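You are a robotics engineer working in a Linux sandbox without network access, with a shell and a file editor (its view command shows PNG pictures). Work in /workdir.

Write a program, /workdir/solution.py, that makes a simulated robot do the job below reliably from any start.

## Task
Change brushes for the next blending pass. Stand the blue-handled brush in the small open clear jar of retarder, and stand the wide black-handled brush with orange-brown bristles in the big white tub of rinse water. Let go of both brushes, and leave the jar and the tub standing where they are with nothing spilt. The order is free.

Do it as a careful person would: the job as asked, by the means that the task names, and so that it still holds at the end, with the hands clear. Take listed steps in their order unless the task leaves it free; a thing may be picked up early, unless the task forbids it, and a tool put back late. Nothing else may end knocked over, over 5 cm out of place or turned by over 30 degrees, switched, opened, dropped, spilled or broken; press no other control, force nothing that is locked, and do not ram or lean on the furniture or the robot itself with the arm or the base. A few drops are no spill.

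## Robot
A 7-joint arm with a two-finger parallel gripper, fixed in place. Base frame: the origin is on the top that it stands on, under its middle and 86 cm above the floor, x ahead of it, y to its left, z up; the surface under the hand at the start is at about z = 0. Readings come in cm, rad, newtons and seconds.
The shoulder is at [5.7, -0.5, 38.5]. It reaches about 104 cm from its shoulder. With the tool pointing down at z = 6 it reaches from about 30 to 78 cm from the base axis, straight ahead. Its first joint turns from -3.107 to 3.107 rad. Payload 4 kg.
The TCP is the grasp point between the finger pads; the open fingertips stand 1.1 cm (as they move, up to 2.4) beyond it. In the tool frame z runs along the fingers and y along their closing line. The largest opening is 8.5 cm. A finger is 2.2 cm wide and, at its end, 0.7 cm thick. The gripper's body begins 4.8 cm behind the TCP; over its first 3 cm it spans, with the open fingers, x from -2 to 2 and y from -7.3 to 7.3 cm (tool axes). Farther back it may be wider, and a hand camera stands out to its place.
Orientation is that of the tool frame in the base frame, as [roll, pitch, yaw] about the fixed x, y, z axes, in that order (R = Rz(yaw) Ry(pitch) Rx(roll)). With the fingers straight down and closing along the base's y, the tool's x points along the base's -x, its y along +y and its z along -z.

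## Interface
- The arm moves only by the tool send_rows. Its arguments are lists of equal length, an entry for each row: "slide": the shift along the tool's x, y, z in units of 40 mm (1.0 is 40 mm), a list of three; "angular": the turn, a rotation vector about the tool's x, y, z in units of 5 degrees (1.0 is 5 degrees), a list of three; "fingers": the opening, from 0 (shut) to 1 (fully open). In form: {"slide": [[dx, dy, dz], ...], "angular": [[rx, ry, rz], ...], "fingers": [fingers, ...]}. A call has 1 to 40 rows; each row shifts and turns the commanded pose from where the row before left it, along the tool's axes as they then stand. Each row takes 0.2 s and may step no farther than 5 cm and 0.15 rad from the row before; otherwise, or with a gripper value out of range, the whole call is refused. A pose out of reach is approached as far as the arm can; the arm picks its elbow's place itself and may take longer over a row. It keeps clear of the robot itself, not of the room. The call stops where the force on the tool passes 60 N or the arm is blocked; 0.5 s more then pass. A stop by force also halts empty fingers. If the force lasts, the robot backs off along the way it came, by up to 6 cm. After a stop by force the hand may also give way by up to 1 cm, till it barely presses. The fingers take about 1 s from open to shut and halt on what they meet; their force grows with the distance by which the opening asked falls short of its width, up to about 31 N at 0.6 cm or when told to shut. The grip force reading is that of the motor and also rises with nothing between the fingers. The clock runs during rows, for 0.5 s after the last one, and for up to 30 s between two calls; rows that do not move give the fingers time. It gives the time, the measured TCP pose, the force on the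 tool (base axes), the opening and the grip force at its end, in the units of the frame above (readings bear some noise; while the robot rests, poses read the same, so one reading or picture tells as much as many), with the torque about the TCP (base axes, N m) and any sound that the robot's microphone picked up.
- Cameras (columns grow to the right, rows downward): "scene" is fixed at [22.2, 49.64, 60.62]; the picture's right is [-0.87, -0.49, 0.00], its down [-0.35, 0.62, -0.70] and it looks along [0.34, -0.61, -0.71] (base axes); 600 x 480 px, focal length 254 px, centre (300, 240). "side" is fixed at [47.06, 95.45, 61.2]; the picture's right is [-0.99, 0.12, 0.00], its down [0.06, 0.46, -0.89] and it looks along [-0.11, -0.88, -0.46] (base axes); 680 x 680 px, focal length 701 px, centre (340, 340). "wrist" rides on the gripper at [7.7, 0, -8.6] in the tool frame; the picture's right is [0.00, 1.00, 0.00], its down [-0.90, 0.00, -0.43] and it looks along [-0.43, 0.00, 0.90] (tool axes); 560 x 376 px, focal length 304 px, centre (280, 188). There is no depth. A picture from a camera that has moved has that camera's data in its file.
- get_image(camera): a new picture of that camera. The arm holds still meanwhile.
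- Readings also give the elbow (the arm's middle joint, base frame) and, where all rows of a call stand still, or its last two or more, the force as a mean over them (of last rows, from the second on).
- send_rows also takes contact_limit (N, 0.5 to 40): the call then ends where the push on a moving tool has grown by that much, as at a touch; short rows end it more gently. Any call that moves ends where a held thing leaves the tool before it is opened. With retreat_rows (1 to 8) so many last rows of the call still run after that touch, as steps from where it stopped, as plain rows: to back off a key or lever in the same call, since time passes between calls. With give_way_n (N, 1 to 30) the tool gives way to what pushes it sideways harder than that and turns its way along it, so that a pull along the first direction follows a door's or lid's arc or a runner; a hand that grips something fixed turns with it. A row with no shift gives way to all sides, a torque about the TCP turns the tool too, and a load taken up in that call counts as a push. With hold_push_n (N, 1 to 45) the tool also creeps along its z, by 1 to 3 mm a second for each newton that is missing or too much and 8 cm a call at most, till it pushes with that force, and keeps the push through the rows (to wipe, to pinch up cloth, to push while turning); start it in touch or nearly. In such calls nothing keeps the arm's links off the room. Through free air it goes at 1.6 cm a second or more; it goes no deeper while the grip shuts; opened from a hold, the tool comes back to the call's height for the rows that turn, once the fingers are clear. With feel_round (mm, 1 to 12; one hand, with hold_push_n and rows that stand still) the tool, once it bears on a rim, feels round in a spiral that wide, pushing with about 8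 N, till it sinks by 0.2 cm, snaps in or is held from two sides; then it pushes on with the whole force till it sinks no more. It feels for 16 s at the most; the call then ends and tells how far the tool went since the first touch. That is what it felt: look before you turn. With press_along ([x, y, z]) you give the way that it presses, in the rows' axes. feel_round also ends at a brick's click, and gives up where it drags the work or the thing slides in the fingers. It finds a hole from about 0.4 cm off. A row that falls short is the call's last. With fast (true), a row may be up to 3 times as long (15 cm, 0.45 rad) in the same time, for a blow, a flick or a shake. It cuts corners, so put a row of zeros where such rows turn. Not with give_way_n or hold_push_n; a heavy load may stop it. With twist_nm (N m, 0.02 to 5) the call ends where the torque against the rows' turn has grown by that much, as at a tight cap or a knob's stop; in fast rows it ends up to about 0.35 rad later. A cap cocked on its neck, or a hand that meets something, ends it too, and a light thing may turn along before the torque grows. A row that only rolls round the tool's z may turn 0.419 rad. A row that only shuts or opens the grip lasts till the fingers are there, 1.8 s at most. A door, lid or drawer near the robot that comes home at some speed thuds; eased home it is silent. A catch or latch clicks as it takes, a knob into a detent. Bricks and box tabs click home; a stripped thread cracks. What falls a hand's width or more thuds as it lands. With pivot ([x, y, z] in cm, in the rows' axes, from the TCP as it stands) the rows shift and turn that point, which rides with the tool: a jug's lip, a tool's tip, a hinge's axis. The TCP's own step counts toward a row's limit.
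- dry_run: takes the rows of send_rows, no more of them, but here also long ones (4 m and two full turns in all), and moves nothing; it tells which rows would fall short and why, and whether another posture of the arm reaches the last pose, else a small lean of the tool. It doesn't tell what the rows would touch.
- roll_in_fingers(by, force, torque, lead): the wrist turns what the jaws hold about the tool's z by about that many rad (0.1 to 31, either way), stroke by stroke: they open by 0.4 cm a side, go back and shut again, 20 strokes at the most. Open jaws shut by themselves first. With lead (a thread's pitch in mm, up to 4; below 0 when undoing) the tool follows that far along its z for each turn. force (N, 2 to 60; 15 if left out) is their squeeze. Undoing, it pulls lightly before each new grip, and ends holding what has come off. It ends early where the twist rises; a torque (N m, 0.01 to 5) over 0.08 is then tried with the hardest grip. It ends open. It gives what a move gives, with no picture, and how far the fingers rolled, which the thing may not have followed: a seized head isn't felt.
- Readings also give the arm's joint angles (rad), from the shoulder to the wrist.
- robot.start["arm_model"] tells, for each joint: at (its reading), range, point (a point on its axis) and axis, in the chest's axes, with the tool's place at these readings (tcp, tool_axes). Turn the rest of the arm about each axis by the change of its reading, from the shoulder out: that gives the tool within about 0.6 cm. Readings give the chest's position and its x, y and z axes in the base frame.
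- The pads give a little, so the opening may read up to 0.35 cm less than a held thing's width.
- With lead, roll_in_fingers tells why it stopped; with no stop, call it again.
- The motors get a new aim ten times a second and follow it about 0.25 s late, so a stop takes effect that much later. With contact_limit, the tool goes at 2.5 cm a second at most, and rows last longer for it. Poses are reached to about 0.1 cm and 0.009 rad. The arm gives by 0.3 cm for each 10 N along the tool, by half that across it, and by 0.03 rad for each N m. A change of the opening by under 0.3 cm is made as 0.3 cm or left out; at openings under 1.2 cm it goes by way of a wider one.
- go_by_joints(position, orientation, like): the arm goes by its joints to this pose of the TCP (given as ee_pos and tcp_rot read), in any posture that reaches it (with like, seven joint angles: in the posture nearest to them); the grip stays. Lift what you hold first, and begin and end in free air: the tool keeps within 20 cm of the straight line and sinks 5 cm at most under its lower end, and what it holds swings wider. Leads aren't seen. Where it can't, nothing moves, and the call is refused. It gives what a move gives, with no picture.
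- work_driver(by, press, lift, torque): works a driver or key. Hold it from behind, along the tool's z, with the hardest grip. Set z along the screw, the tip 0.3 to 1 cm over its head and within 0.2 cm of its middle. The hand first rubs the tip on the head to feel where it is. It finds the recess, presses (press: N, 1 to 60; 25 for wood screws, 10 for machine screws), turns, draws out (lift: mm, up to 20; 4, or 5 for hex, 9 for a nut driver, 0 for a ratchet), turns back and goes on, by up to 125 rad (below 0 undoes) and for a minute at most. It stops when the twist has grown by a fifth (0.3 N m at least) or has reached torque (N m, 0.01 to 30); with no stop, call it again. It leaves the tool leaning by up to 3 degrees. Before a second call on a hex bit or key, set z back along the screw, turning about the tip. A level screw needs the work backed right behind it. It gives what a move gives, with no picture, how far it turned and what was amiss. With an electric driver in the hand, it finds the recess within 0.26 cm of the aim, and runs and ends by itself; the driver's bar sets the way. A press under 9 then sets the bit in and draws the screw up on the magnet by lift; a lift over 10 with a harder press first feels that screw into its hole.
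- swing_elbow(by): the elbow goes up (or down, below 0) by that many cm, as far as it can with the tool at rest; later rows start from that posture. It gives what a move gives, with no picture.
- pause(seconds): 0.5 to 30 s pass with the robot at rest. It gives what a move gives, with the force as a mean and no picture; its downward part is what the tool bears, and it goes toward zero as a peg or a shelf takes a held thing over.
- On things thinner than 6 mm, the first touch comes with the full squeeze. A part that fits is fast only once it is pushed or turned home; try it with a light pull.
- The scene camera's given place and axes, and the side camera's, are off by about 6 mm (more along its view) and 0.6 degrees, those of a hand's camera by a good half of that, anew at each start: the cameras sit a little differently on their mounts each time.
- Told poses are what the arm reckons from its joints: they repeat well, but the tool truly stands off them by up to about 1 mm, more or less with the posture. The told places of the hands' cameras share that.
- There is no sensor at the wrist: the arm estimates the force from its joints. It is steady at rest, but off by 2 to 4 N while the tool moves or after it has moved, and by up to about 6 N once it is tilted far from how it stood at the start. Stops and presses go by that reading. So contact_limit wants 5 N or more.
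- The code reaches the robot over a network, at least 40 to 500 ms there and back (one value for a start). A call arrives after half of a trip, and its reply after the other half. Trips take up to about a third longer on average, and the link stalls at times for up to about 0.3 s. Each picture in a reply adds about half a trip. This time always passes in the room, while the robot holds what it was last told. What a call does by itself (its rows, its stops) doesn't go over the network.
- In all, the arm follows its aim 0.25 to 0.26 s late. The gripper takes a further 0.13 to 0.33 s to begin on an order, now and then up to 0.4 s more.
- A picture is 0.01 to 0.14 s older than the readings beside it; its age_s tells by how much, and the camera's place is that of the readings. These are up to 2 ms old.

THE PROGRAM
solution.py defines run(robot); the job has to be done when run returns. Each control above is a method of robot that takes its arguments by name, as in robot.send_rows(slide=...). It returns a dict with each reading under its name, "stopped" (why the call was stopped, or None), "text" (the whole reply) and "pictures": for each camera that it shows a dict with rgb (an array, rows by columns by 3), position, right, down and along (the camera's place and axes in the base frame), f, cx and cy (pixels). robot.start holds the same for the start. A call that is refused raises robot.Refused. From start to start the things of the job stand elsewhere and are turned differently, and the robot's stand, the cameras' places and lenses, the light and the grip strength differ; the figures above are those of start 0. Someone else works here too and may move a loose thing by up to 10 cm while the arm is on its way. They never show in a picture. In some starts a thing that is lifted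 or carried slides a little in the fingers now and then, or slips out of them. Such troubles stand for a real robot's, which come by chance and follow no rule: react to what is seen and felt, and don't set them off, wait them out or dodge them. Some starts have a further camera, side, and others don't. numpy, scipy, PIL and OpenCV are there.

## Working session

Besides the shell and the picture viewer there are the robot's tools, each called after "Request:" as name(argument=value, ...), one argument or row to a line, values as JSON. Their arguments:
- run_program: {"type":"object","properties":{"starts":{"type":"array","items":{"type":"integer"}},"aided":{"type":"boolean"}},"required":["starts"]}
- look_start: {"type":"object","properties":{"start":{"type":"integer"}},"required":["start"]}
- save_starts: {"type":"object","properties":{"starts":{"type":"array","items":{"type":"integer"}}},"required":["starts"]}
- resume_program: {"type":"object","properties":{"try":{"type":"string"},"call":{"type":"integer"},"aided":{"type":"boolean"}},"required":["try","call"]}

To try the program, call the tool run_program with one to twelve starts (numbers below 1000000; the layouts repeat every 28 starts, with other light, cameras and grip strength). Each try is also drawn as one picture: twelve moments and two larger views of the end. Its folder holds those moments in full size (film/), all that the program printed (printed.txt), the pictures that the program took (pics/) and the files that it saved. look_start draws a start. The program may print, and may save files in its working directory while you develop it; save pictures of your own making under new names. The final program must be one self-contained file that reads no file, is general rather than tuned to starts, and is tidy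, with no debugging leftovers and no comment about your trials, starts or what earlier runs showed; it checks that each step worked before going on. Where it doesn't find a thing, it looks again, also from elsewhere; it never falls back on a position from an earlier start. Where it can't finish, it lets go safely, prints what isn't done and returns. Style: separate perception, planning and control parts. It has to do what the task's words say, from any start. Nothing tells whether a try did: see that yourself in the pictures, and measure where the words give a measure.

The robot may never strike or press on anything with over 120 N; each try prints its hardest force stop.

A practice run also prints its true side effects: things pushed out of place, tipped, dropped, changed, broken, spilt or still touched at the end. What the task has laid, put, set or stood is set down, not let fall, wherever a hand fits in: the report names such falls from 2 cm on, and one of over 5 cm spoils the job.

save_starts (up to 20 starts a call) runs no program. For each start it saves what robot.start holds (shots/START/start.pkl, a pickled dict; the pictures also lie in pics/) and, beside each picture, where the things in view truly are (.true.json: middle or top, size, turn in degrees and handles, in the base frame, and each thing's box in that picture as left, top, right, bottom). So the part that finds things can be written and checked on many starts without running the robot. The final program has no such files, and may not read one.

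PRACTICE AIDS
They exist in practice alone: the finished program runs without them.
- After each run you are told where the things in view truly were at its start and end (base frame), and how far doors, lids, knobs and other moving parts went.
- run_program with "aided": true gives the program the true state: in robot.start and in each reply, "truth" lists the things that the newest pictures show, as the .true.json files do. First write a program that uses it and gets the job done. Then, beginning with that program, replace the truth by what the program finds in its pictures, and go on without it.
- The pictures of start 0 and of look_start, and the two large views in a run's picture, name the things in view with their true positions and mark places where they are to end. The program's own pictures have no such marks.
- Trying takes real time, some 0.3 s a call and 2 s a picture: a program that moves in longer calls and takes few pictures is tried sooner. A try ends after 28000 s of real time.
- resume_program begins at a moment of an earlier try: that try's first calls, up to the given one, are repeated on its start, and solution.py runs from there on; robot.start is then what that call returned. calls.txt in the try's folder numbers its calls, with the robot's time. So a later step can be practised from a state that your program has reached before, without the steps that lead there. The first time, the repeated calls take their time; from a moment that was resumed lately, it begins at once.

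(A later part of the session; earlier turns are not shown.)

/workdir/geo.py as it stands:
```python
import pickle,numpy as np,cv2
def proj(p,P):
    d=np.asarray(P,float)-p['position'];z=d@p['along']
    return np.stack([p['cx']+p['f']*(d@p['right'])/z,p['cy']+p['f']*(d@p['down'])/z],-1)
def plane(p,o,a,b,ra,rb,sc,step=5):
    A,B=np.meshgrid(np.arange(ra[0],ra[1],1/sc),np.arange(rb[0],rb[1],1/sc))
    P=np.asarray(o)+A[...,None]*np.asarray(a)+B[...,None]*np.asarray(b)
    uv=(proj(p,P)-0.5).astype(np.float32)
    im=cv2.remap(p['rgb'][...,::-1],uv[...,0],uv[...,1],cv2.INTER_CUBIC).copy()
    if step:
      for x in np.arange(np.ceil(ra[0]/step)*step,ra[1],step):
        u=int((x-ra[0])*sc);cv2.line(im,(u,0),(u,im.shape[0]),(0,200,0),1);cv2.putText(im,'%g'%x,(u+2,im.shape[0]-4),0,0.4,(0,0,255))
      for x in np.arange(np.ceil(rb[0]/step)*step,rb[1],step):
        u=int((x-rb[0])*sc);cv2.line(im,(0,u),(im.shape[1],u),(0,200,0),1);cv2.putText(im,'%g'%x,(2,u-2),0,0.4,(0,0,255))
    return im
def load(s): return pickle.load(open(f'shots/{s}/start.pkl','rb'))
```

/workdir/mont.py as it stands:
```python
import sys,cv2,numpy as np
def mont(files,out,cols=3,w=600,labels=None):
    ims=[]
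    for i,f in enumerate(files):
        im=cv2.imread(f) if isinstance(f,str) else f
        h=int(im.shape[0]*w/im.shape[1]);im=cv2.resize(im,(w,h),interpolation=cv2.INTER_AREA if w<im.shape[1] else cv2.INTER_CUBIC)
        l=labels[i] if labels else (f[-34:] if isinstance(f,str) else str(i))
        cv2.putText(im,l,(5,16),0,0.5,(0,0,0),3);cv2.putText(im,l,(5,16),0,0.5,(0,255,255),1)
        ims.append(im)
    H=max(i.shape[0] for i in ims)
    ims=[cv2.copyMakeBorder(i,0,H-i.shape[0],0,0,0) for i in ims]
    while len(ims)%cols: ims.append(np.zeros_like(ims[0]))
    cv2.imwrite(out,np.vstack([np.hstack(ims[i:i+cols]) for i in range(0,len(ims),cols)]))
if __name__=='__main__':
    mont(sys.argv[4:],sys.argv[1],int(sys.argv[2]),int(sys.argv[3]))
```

Request:
run_program(
  starts=[0],
  aided=true,
)

```text
start 0: the program ran to its end; ended at 62 s after 33 calls; force stops 0; side effects: none; picture: runs/003_start0/film.png
truly, at the start (base frame, cm): blue flat brush middle [26.6, 23.8, 0.6], turned 85.0 degrees; drying retarder jar middle [57.6, 38.1, 4.1], turned -54.0 degrees; wide flat brush middle [43.5, 13.4, 0.6], turned 47.0 degrees; rinse water tub middle [73.7, -16.5, 5.9], turned -73.0 degrees; mist bottle button middle [72.3, -0.4, 9.7], slid to -0.0 (shut 0.0, open 0.6); mist bottle pump head middle [72.3, -0.4, 4.7], turned 115.0 degrees; cobalt blue paint tube middle [46.0, 2.3, 1.1], turned -117.0 degrees; cobalt blue tube cap middle [42.7, -3.3, 2.0], turned -117.0 degrees; mist bottle middle [72.3, -0.4, 3.7], turned 115.0 degrees; striped study canvas middle [41.7, -18.4, 0.9], turned -129.0 degrees; black canvas label middle [70.8, 10.5, 0.1], its own corners [[78.0, 15.9, 0.8], [61.7, 11.3, 0.0], [63.4, 5.1, 0.0], [79.8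, 9.8, 0.9]], 100% lying open; primary yellow paint tube middle [33.8, -8.3, 1.1], turned -123.0 degrees; wide flat brush bristles middle [51.1, 21.8, 0.6], turned to 0.6 degrees (shut 0.0, open 55.0); clear plastic wrapper middle [69.4, 20.3, 1.1], its own corners [[76.5, 28.5, 0.0], [59.1, 23.7, 0.3], [62.4, 12.0, 0.0], [79.5, 16.6, 0.0]], 87% lying open; primary yellow tube cap middle [29.9, -13.4, 2.0], turned -123.0 degrees; primary red paint tube middle [26.8, -5.5, 1.1], turned -135.0 degrees
truly, at the end (base frame, cm): blue flat brush middle [26.6, 23.8, 0.6], turned 85.0 degrees; drying retarder jar middle [57.6, 38.1, 4.1], turned -54.0 degrees; wide flat brush middle [43.5, 13.4, 0.6], turned 47.0 degrees; rinse water tub middle [73.7, -16.5, 5.9], turned -73.0 degrees; mist bottle button middle [72.3, -0.4, 9.7], slid to -0.0 (shut 0.0, open 0.6); mist bottle pump head middle [72.3, -0.4, 4.7], turned 115.0 degrees; mist bottle middle [72.3, -0.4, 3.7], turned 115.0 degrees; striped study canvas middle [41.7, -18.4, 0.9], turned -129.0 degrees; cobalt blue tube cap middle [42.7, -3.3, 2.0], turned -117.0 degrees; cobalt blue paint tube middle [46.0, 2.3, 1.1], turned -117.0 degrees; black canvas label middle [70.8, 10.5, 0.1], its own corners [[78.0, 15.9, 0.8], [61.7, 11.3, 0.0], [63.4, 5.1, 0.0], [79.8, 9.8, 0.9]], 100% lying open; glasses left arm middle [87.5, -26.9, 0.5], turned to -0.0 degrees (shut 0.0, open 77.0); glasses right arm middle [88.6, -27.9, 0.5], turned to 0.0 degrees (shut 0.0, open 87.0); reading glasses middle [89.7, -27.3, 1.6], turned -86.0 degrees; primary yellow paint tube middle [33.8, -8.3, 1.1], turned -123.0 degrees; primary yellow tube cap middle [29.9, -13.4, 2.0], turned -123.0 degrees
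truly, parts that move: mist bottle button slides from 0 (shut) to 6 (open) mm: -0 at the start, -0 to -0 on the way, -0 at the end; wide flat brush bristles turns from 0 (shut) to 55 (open) degrees: 0.6 at the start, 0.6 to 0.6 on the way, 0.6 at the end; blue flat brush bristles turns from 0 (shut) to 55 (open) degrees: 0.4 at the start, 0.4 to 0.4 on the way, 0.4 at the end; glasses left arm turns from 0 (shut) to 77 (open) degrees: -0 at the start, -0 to -0 on the way, -0 at the end; glasses right arm turns from 0 (shut) to 87 (open) degrees: 0 at the start, 0 to 0 on the way, 0 at the end
primary yellow tube cap', 'centre': [29.9, -13.4, 2.0], 'size': [1.8, 1.8, 1.4], 'yaw': -123.0, 'tilt': 82, 'foot_top_z': [1.0, 3.1]}, {'name': 'primary red paint tube', 'centre': [26.8, -5.5, 1.1], 'size': [3.5, 5.1, 13.3], 'yaw': -135.0, 'tilt': 82, 'foot_top_z': [-1.7, 3.8]}], 'pictures': {}}
want [ 29.19 -46.65  43.92] [-1.356  0.584  0.     1.042 -0.425  1.652  1.874]
survey 16.5 None [29.15, -46.61, 43.94] 8.52 [-1.375, 0.583, -0.035, 1.044, -0.405, 1.646, 1.864] []
want [ 49.41 -28.81  43.92] [-0.832  0.584 -0.     1.042 -0.425  1.652  1.874]
survey 19.4 None [49.45, -28.74, 43.92] 8.52 [-0.84, 0.585, -0.016, 1.042, -0.415, 1.651, 1.871] []
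want [58.   -3.24 43.92] [-0.309  0.584  0.     1.042 -0.425  1.652  1.874]
survey 22.2 None [58.05, -3.22, 43.95] 8.52 [-0.325, 0.581, -0.03, 1.045, -0.408, 1.642, 1.866] []
want [52.65 23.19 43.92] [ 0.215  0.584 -0.     1.042 -0.425  1.652  1.874]
survey 25.0 None [52.64, 23.2, 43.89] 8.52 [0.222, 0.585, 0.012, 1.042, -0.426, 1.656, 1.874] []
want [34.81 43.41 43.92] [ 0.738  0.584 -0.     1.042 -0.425  1.652  1.874]
survey 27.9 None [34.78, 43.41, 43.92] 8.52 [0.738, 0.583, 0.0, 1.042, -0.424, 1.653, 1.874] []
time_s: 27.9
ee_pos: [34.78, 43.41, 43.92]
tcp_rot: [-3.14, -0.445, 2.616]
contact_force: [1.0, 0.7, -1.7]
torque: [-0.11, 0.17, -0.04]
opening: 8.52
gripper_force: 0.0
joint angles: [0.738, 0.583, 0.0, 1.042, -0.424, 1.653, 1.874]
elbow: [23.52, 15.19, 73.58]
chest position: [0.02, -0.0, 38.49]
chest axes: [[1.0, 0.0001, 0.0], [-0.0001, 1.0, 0.0], [0.0, 0.0, 1.0]]
blue flat brush no ik
want [53.38 34.99 14.92] [ 0.804  0.763  0.253  1.824 -0.951  0.202  0.88 ]
drying retarder jar 33.6 None [53.37, 34.97, 14.87] 8.52 [0.791, 0.754, 0.241, 1.831, -0.93, 0.201, 0.873] []
want [49.19 31.89 12.87] [ 0.636  1.286  0.     2.385 -0.    -1.761  0.   ]
drying retarder jar 40.6 None [49.13, 31.89, 12.82] 8.52 [0.625, 1.288, -0.005, 2.384, 0.007, -1.761, 0.016] []
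want [39.67 16.97 12.92] [ 0.829  0.686  0.     2.174 -2.103 -0.524  0.588]
wide flat brush 48.1 None [39.71, 16.97, 12.94] 8.52 [0.801, 0.689, -0.035, 2.169, -2.087, -0.548, 0.574] []
want [ 68.61 -15.26  20.92] [-0.083  0.737  0.256  1.586 -0.429  0.417  0.354]
rinse water tub 54.3 None [68.57, -15.27, 20.91] 8.52 [-0.082, 0.73, 0.265, 1.597, -0.464, 0.417, 0.391] []
want [ 63.54 -14.02  18.87] [-0.239  1.033  0.     2.304 -0.    -1.427  0.   ]
rinse water tub 61.0 None [63.52, -14.09, 18.92] 8.52 [-0.239, 1.03, 0.009, 2.304, 0.007, -1.422, -0.003] []
```

```bash
cd /workdir && ls runs/003_start0 runs/003_start0/pics | head -70; cut -c1-900 runs/003_start0/printed.txt | head -32; cat runs/003_start0/calls.txt | cut -c1-150 | head -20; python3 - <<'E'
import pickle
from mont import mont
L=pickle.load(open('runs/003_start0/log.pkl','rb'))
L=[l for l in L if l[0]!='x']
mont([l[1]['rgb'][...,::-1].copy() for l in L],'v/a.png',3,560,[l[0]+' '+str(l[4]) for l in L])
E
```

```text
runs/003_start0:
calls.txt
film
film.png
log.pkl
pics
printed.txt
solution.py

runs/003_start0/pics:
000_scene.json
000_scene.png
000_side.json
000_side.png
000_wrist.json
000_wrist.png
002_wrist.json
002_wrist.png
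004_wrist.json
004_wrist.png
007_wrist.json
007_wrist.png
009_wrist.json
009_wrist.png
012_wrist.json
012_wrist.png
013_scene.json
013_scene.png
017_wrist.json
017_wrist.png
020_wrist.json
020_wrist.png
022_wrist.json
022_wrist.png
025_wrist.json
025_wrist.png
027_wrist.json
027_wrist.png
030_wrist.json
030_wrist.png
033_wrist.json
033_wrist.png
036_wrist.json
036_wrist.png
039_wrist.json
039_wrist.png
042_wrist.json
042_wrist.png
f 1.5 None [54.32, -1.07, 34.54] 5.12 [-0.56, 0.637, -0.941, 1.431, 0.518, 1.332, 2.735] []
f 3.8 None [54.32, -1.07, 34.54] 2.92 [-0.56, 0.637, -0.941, 1.431, 0.518, 1.332, 2.735] []
f 6.0 None [54.32, -1.07, 34.53] 1.24 [-0.56, 0.637, -0.941, 1.433, 0.518, 1.332, 2.735] []
f 8.1 None [54.32, -1.07, 34.53] 0.0 [-0.56, 0.637, -0.941, 1.433, 0.518, 1.332, 2.735] []
f 11.1 None [54.31, -1.07, 34.52] 8.52 [-0.56, 0.637, -0.941, 1.433, 0.518, 1.332, 2.735] []
time_s: 11.1
ee_pos: [54.31, -1.07, 34.52]
tcp_rot: [-3.142, 0.0, 3.142]
contact_force: [0.1, 0.2, 0.3]
mean force: [0.17, 0.14, 0.28]
torque: [-0.02, 0.03, 0.03]
opening: 8.52
gripper_force: 0.1
joint angles: [-0.56, 0.637, -0.941, 1.433, 0.518, 1.332, 2.735]
elbow: [26.37, -13.8, 72.61]
joints allow a turn about the tool's z of: [6.283, -0.698]
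chest position: [0.02, -0.0, 38.49]
chest axes: [[1.0, 0.0, 0.0], [0.0, 1.0, 0.0], [0.0, 0.0, 1.0]]
dict_keys(['stopped', 'text', 'taken', 'truth', 'pictures'])
{'stopped': None, 'text': 'would fall short: row 1, 2, 3 (row 1: joint 7 at its end (1 is at the shoulder); short by 0.4 cm and 0.0 rad; no clear posture reaches the last pose from here)', 'would fall short': 'row 1, 2, 3 (row 1: joint 7 at its end (1 is at the shoulder); short by 0.4 cm and 0.0 rad; no clear posture reaches the last pose from here)', 'truth': [{'name': 'blue flat brush', 'centre': [26.6, 23.8, 0.6], 'size': [18.8, 2.6, 1.2], 'yaw': 85.0, 'tilt': 1, 'foot_top_z': [-0.2, 1.4]}, {'name': 'drying retarder jar', 'centre': [57.6, 38.1, 4.1], 'size': [6.7, 6.7, 8.2], 'yaw': -54.0, 'tilt': 0, 'foot_top_z': [0.0, 8.2]}, {'name': 'wide flat brush', 'centre': [43.5, 13.4, 0.6], 'size': [19.6, 5.0, 1.2], 'yaw': 47.0, 'tilt': 0, 'foot_top_z': [0.0, 1.2]}, {'name': 'rinse water tub', 'centre': [73.7, -16.5, 5.9], 'size': [12.3, 12.3, 11.9], 'yaw': -73.0, 'tilt': 0, 'foot_top_z': [0.0
{'stopped': None, 'text': 'every row is in reach', 'every row is in reach': '', 'truth': [{'name': 'blue flat brush', 'centre': [26.6, 23.8, 0.6], 'size': [18.8, 2.6, 1.2], 'yaw': 85.0, 'tilt': 1, 'foot_top_z': [-0.2, 1.4]}, {'name': 'drying retarder jar', 'centre': [57.6, 38.1, 4.1], 'size': [6.7, 6.7, 8.2], 'yaw': -54.0, 'tilt': 0, 'foot_top_z': [0.0, 8.2]}, {'name': 'wide flat brush', 'centre': [43.5, 13.4, 0.6], 'size': [19.6, 5.0, 1.2], 'yaw': 47.0, 'tilt': 0, 'foot_top_z': [0.0, 1.2]}, {'name': 'rinse water tub', 'centre': [73.7, -16.5, 5.9], 'size': [12.3, 12.3, 11.9], 'yaw': -73.0, 'tilt': 0, 'foot_top_z': [0.0, 11.9]}, {'name': 'mist bottle button', 'centre': [72.3, -0.4, 9.7], 'moves': 'slides', 'axis': [0.0, 0.0, -1.0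], 'now': -0.0, 'shut_open': [0.0, 0.6]}, {'name': 'mist bottle pump head', 'centre': [72.3, -0.4, 4.7], 'size': [2.7, 2.7, 8.3], 'yaw': 115.0, 'tilt': 0, 'foot_t
want [ 29.19 -46.65  43.92] [-1.356  0.584  0.     1.042 -0.425  1.652  1.874]
survey 16.5 None [29.15, -46.61, 43.94] 8.52 [-1.375, 0.583, -0.035, 1.044, -0.405, 1.646, 1.864] []
want [ 49.41 -28.81  43.92] [-0.832  0.584 -0.     1.042 -0.425  1.652  1.874]
survey 19.4 None [49.45, -28.74, 43.92] 8.52 [-0.84, 0.585, -0.016, 1.042, -0.415, 1.651, 1.871] []
want [58.   -3.24 43.92] [-0.309  0.584  0.     1.042 -0.425  1.652  1.874]
survey 22.2 None [58.05, -3.22, 43.95] 8.52 [-0.325, 0.581, -0.03, 1.045, -0.408, 1.642, 1.866] []
want [52.65 23.19 43.92] [ 0.215  0.584 -0.     1.042 -0.425  1.652  1.874]
survey 25.0 None [52.64, 23.2, 43.89] 8.52 [0.222, 0.585, 0.012, 1.042, -0.426, 1.656, 1.874] []
want [34.81 43.41 43.92] [ 0.738  0.584 -0.     1.042 -0.425  1.652  1.874]
survey 27.9 None [34.78, 43.41, 43.92] 8.52 [0.738, 0.583, 0.0, 1.042, -0.424, 1.653, 1.874] []
time_s: 27.9
1 1.5 s send_rows
2 1.8 s get_image
3 3.8 s send_rows
4 4.1 s get_image
5 6.0 s send_rows
6 6.4 s get_image
7 8.1 s send_rows
8 8.4 s get_image
9 11.1 s send_rows
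10 11.4 s get_image
11 11.9 s get_image
12 12.3 s dry_run
13 12.6 s dry_run
14 16.5 s go_by_joints
15 16.8 s get_image
16 19.4 s go_by_joints
17 19.7 s get_image
18 22.2 s go_by_joints
19 22.4 s get_image
20 25.0 s go_by_joints
```

View /workdir/v/a.png

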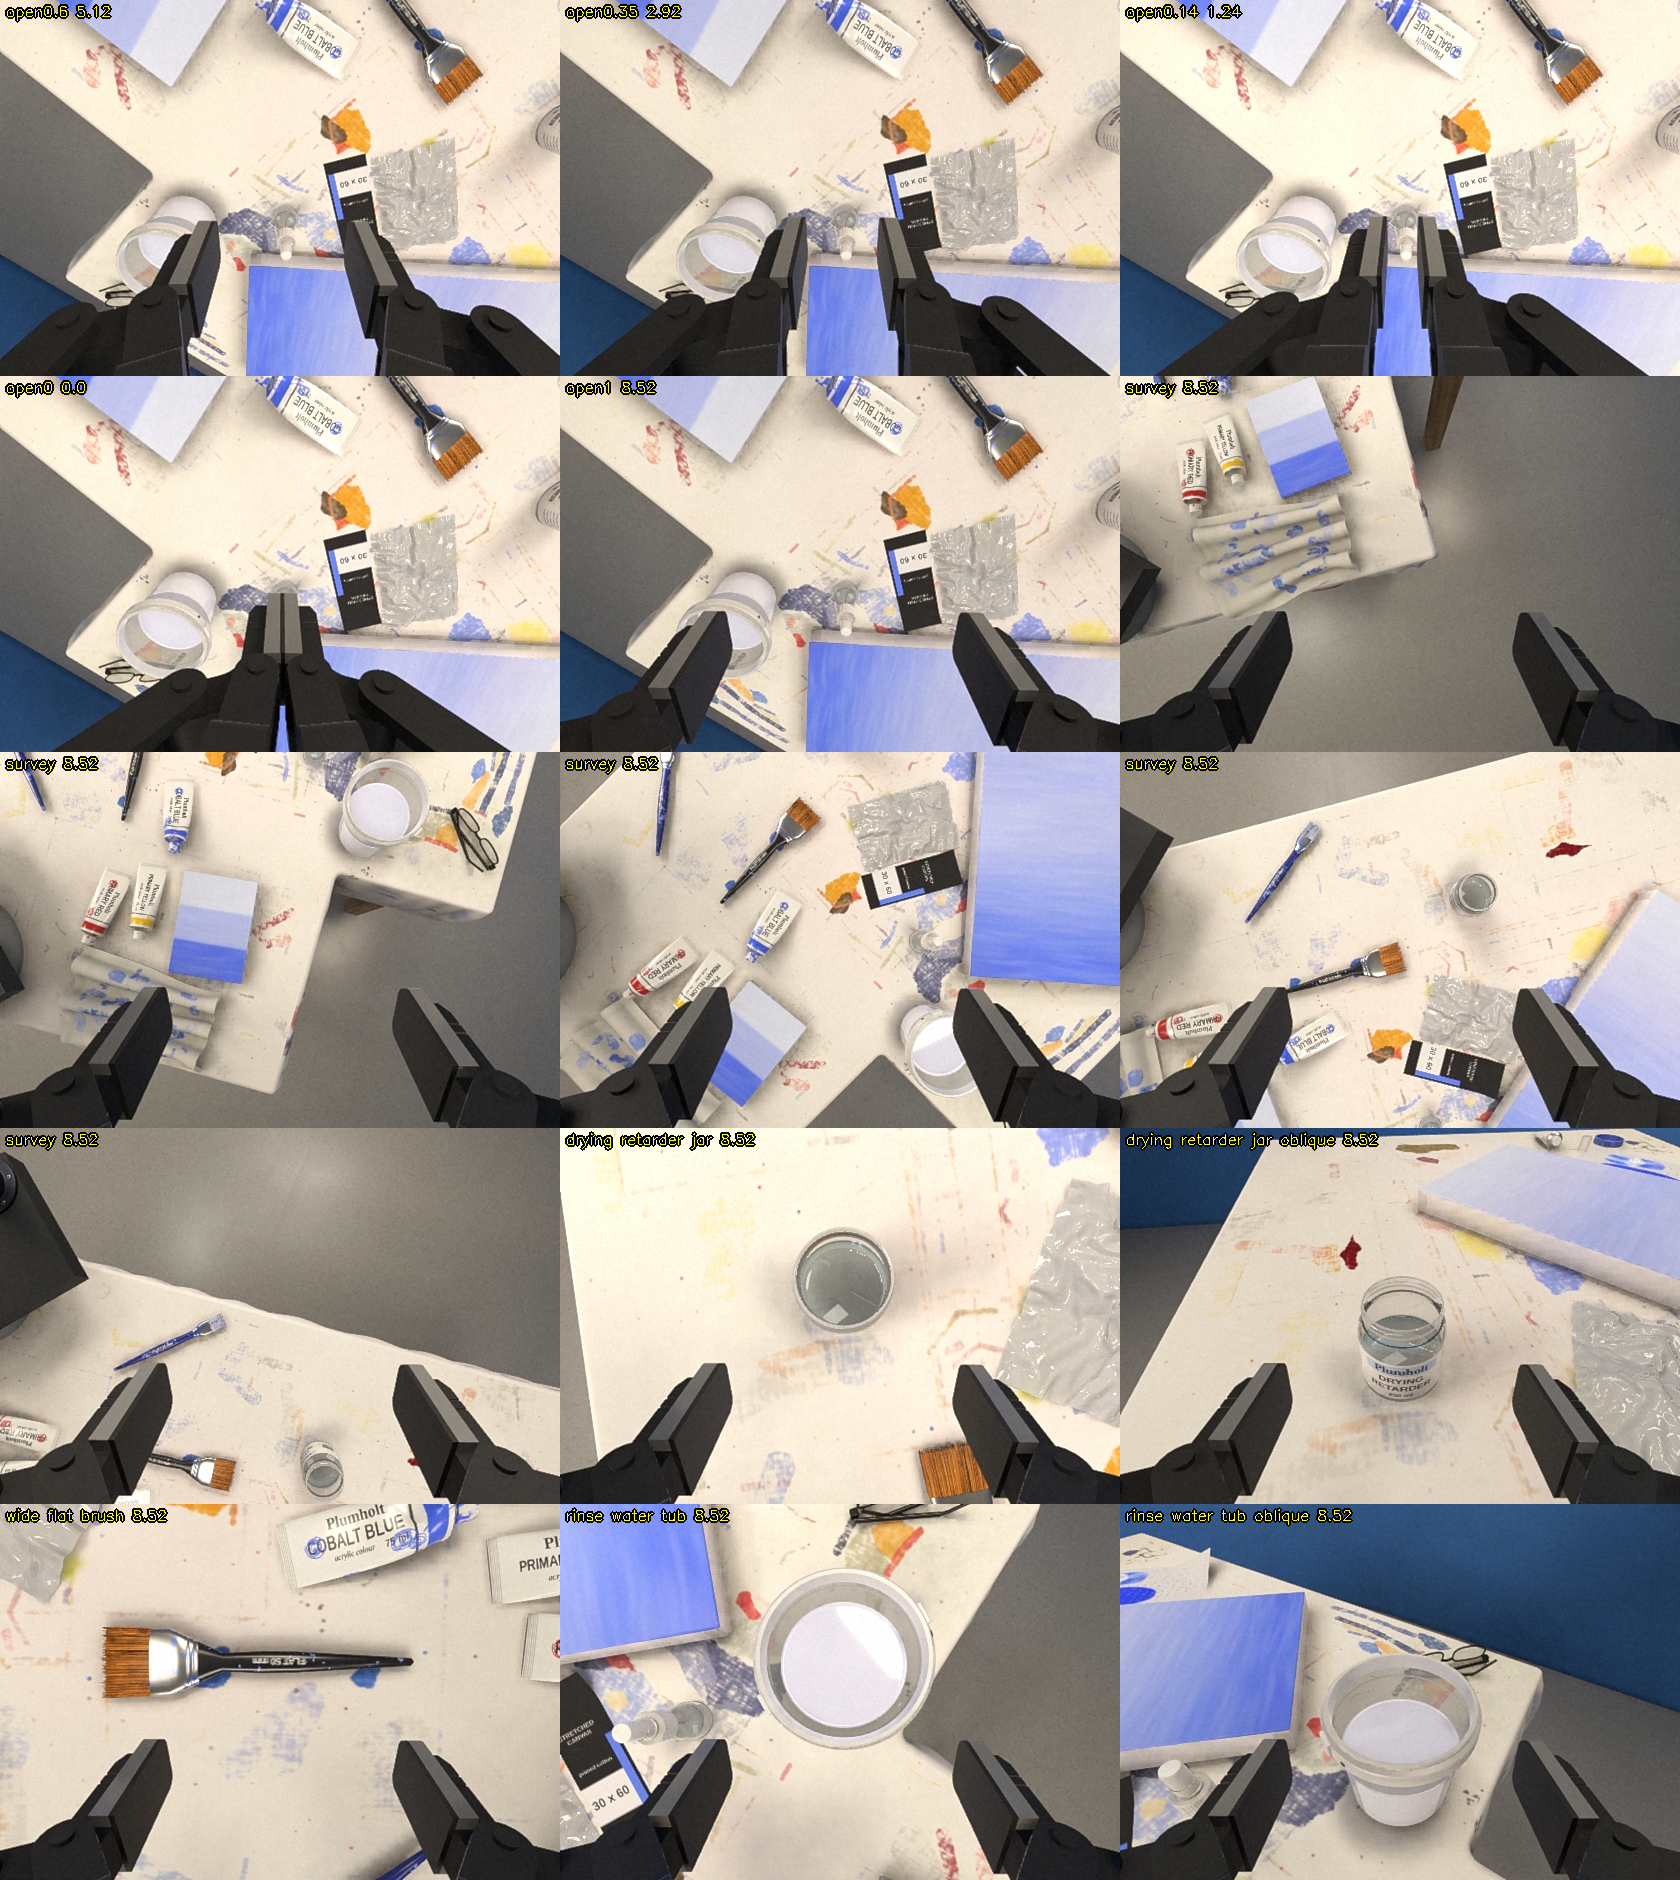

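```bash
cd /workdir && python3 - <<'E'
import pickle
from geo import *
from mont import mont
L=pickle.load(open('runs/003_start0/log.pkl','rb'))
L=[l for l in L if l[0]!='x']
def br(p,c,y):
    y=np.radians(y);return plane(p,c,[np.cos(y),np.sin(y),0],[np.sin(y),-np.cos(y),0],(-12,15),(-3.5,3.5),50,1)
a=[br(L[12][1],[43.5,13.4,.6],47),br(L[8][1],[26.6,23.8,.6],85),br(load(18)['pictures']['wrist'],[27.2,34.5,.6],-38)]
cv2.imwrite('v/a.png',np.vstack(a))
def rim(p,c,r): return plane(p,c,[1,0,0],[0,-1,0],(-r,r),(-r,r),225/r,1)
def side(p,c,r):
    u=(np.array(c)-p['position'])*[1,1,0];u/=np.linalg.norm(u)
    return plane(p,c,np.cross(u,[0,0,1]),[0,0,-1],(-r,r),(-2*r+2,2),225/r,1)
mont([rim(L[10][1],[57.6,38.1,8.2],4.5),rim(L[11][1],[57.6,38.1,8.2],4.5),side(load(26)['pictures']['side'],[43.1,38.7,0],6),rim(L[13][1],[73.7,-16.5,11.9],7.5),rim(L[14][1],[73.7,-16.5,11.9],7.5),side(load(26)['pictures']['side'],[75.9,-16.7,0],8.5)],'v/b.png',3,450)
E
```

```text
(no output)
```

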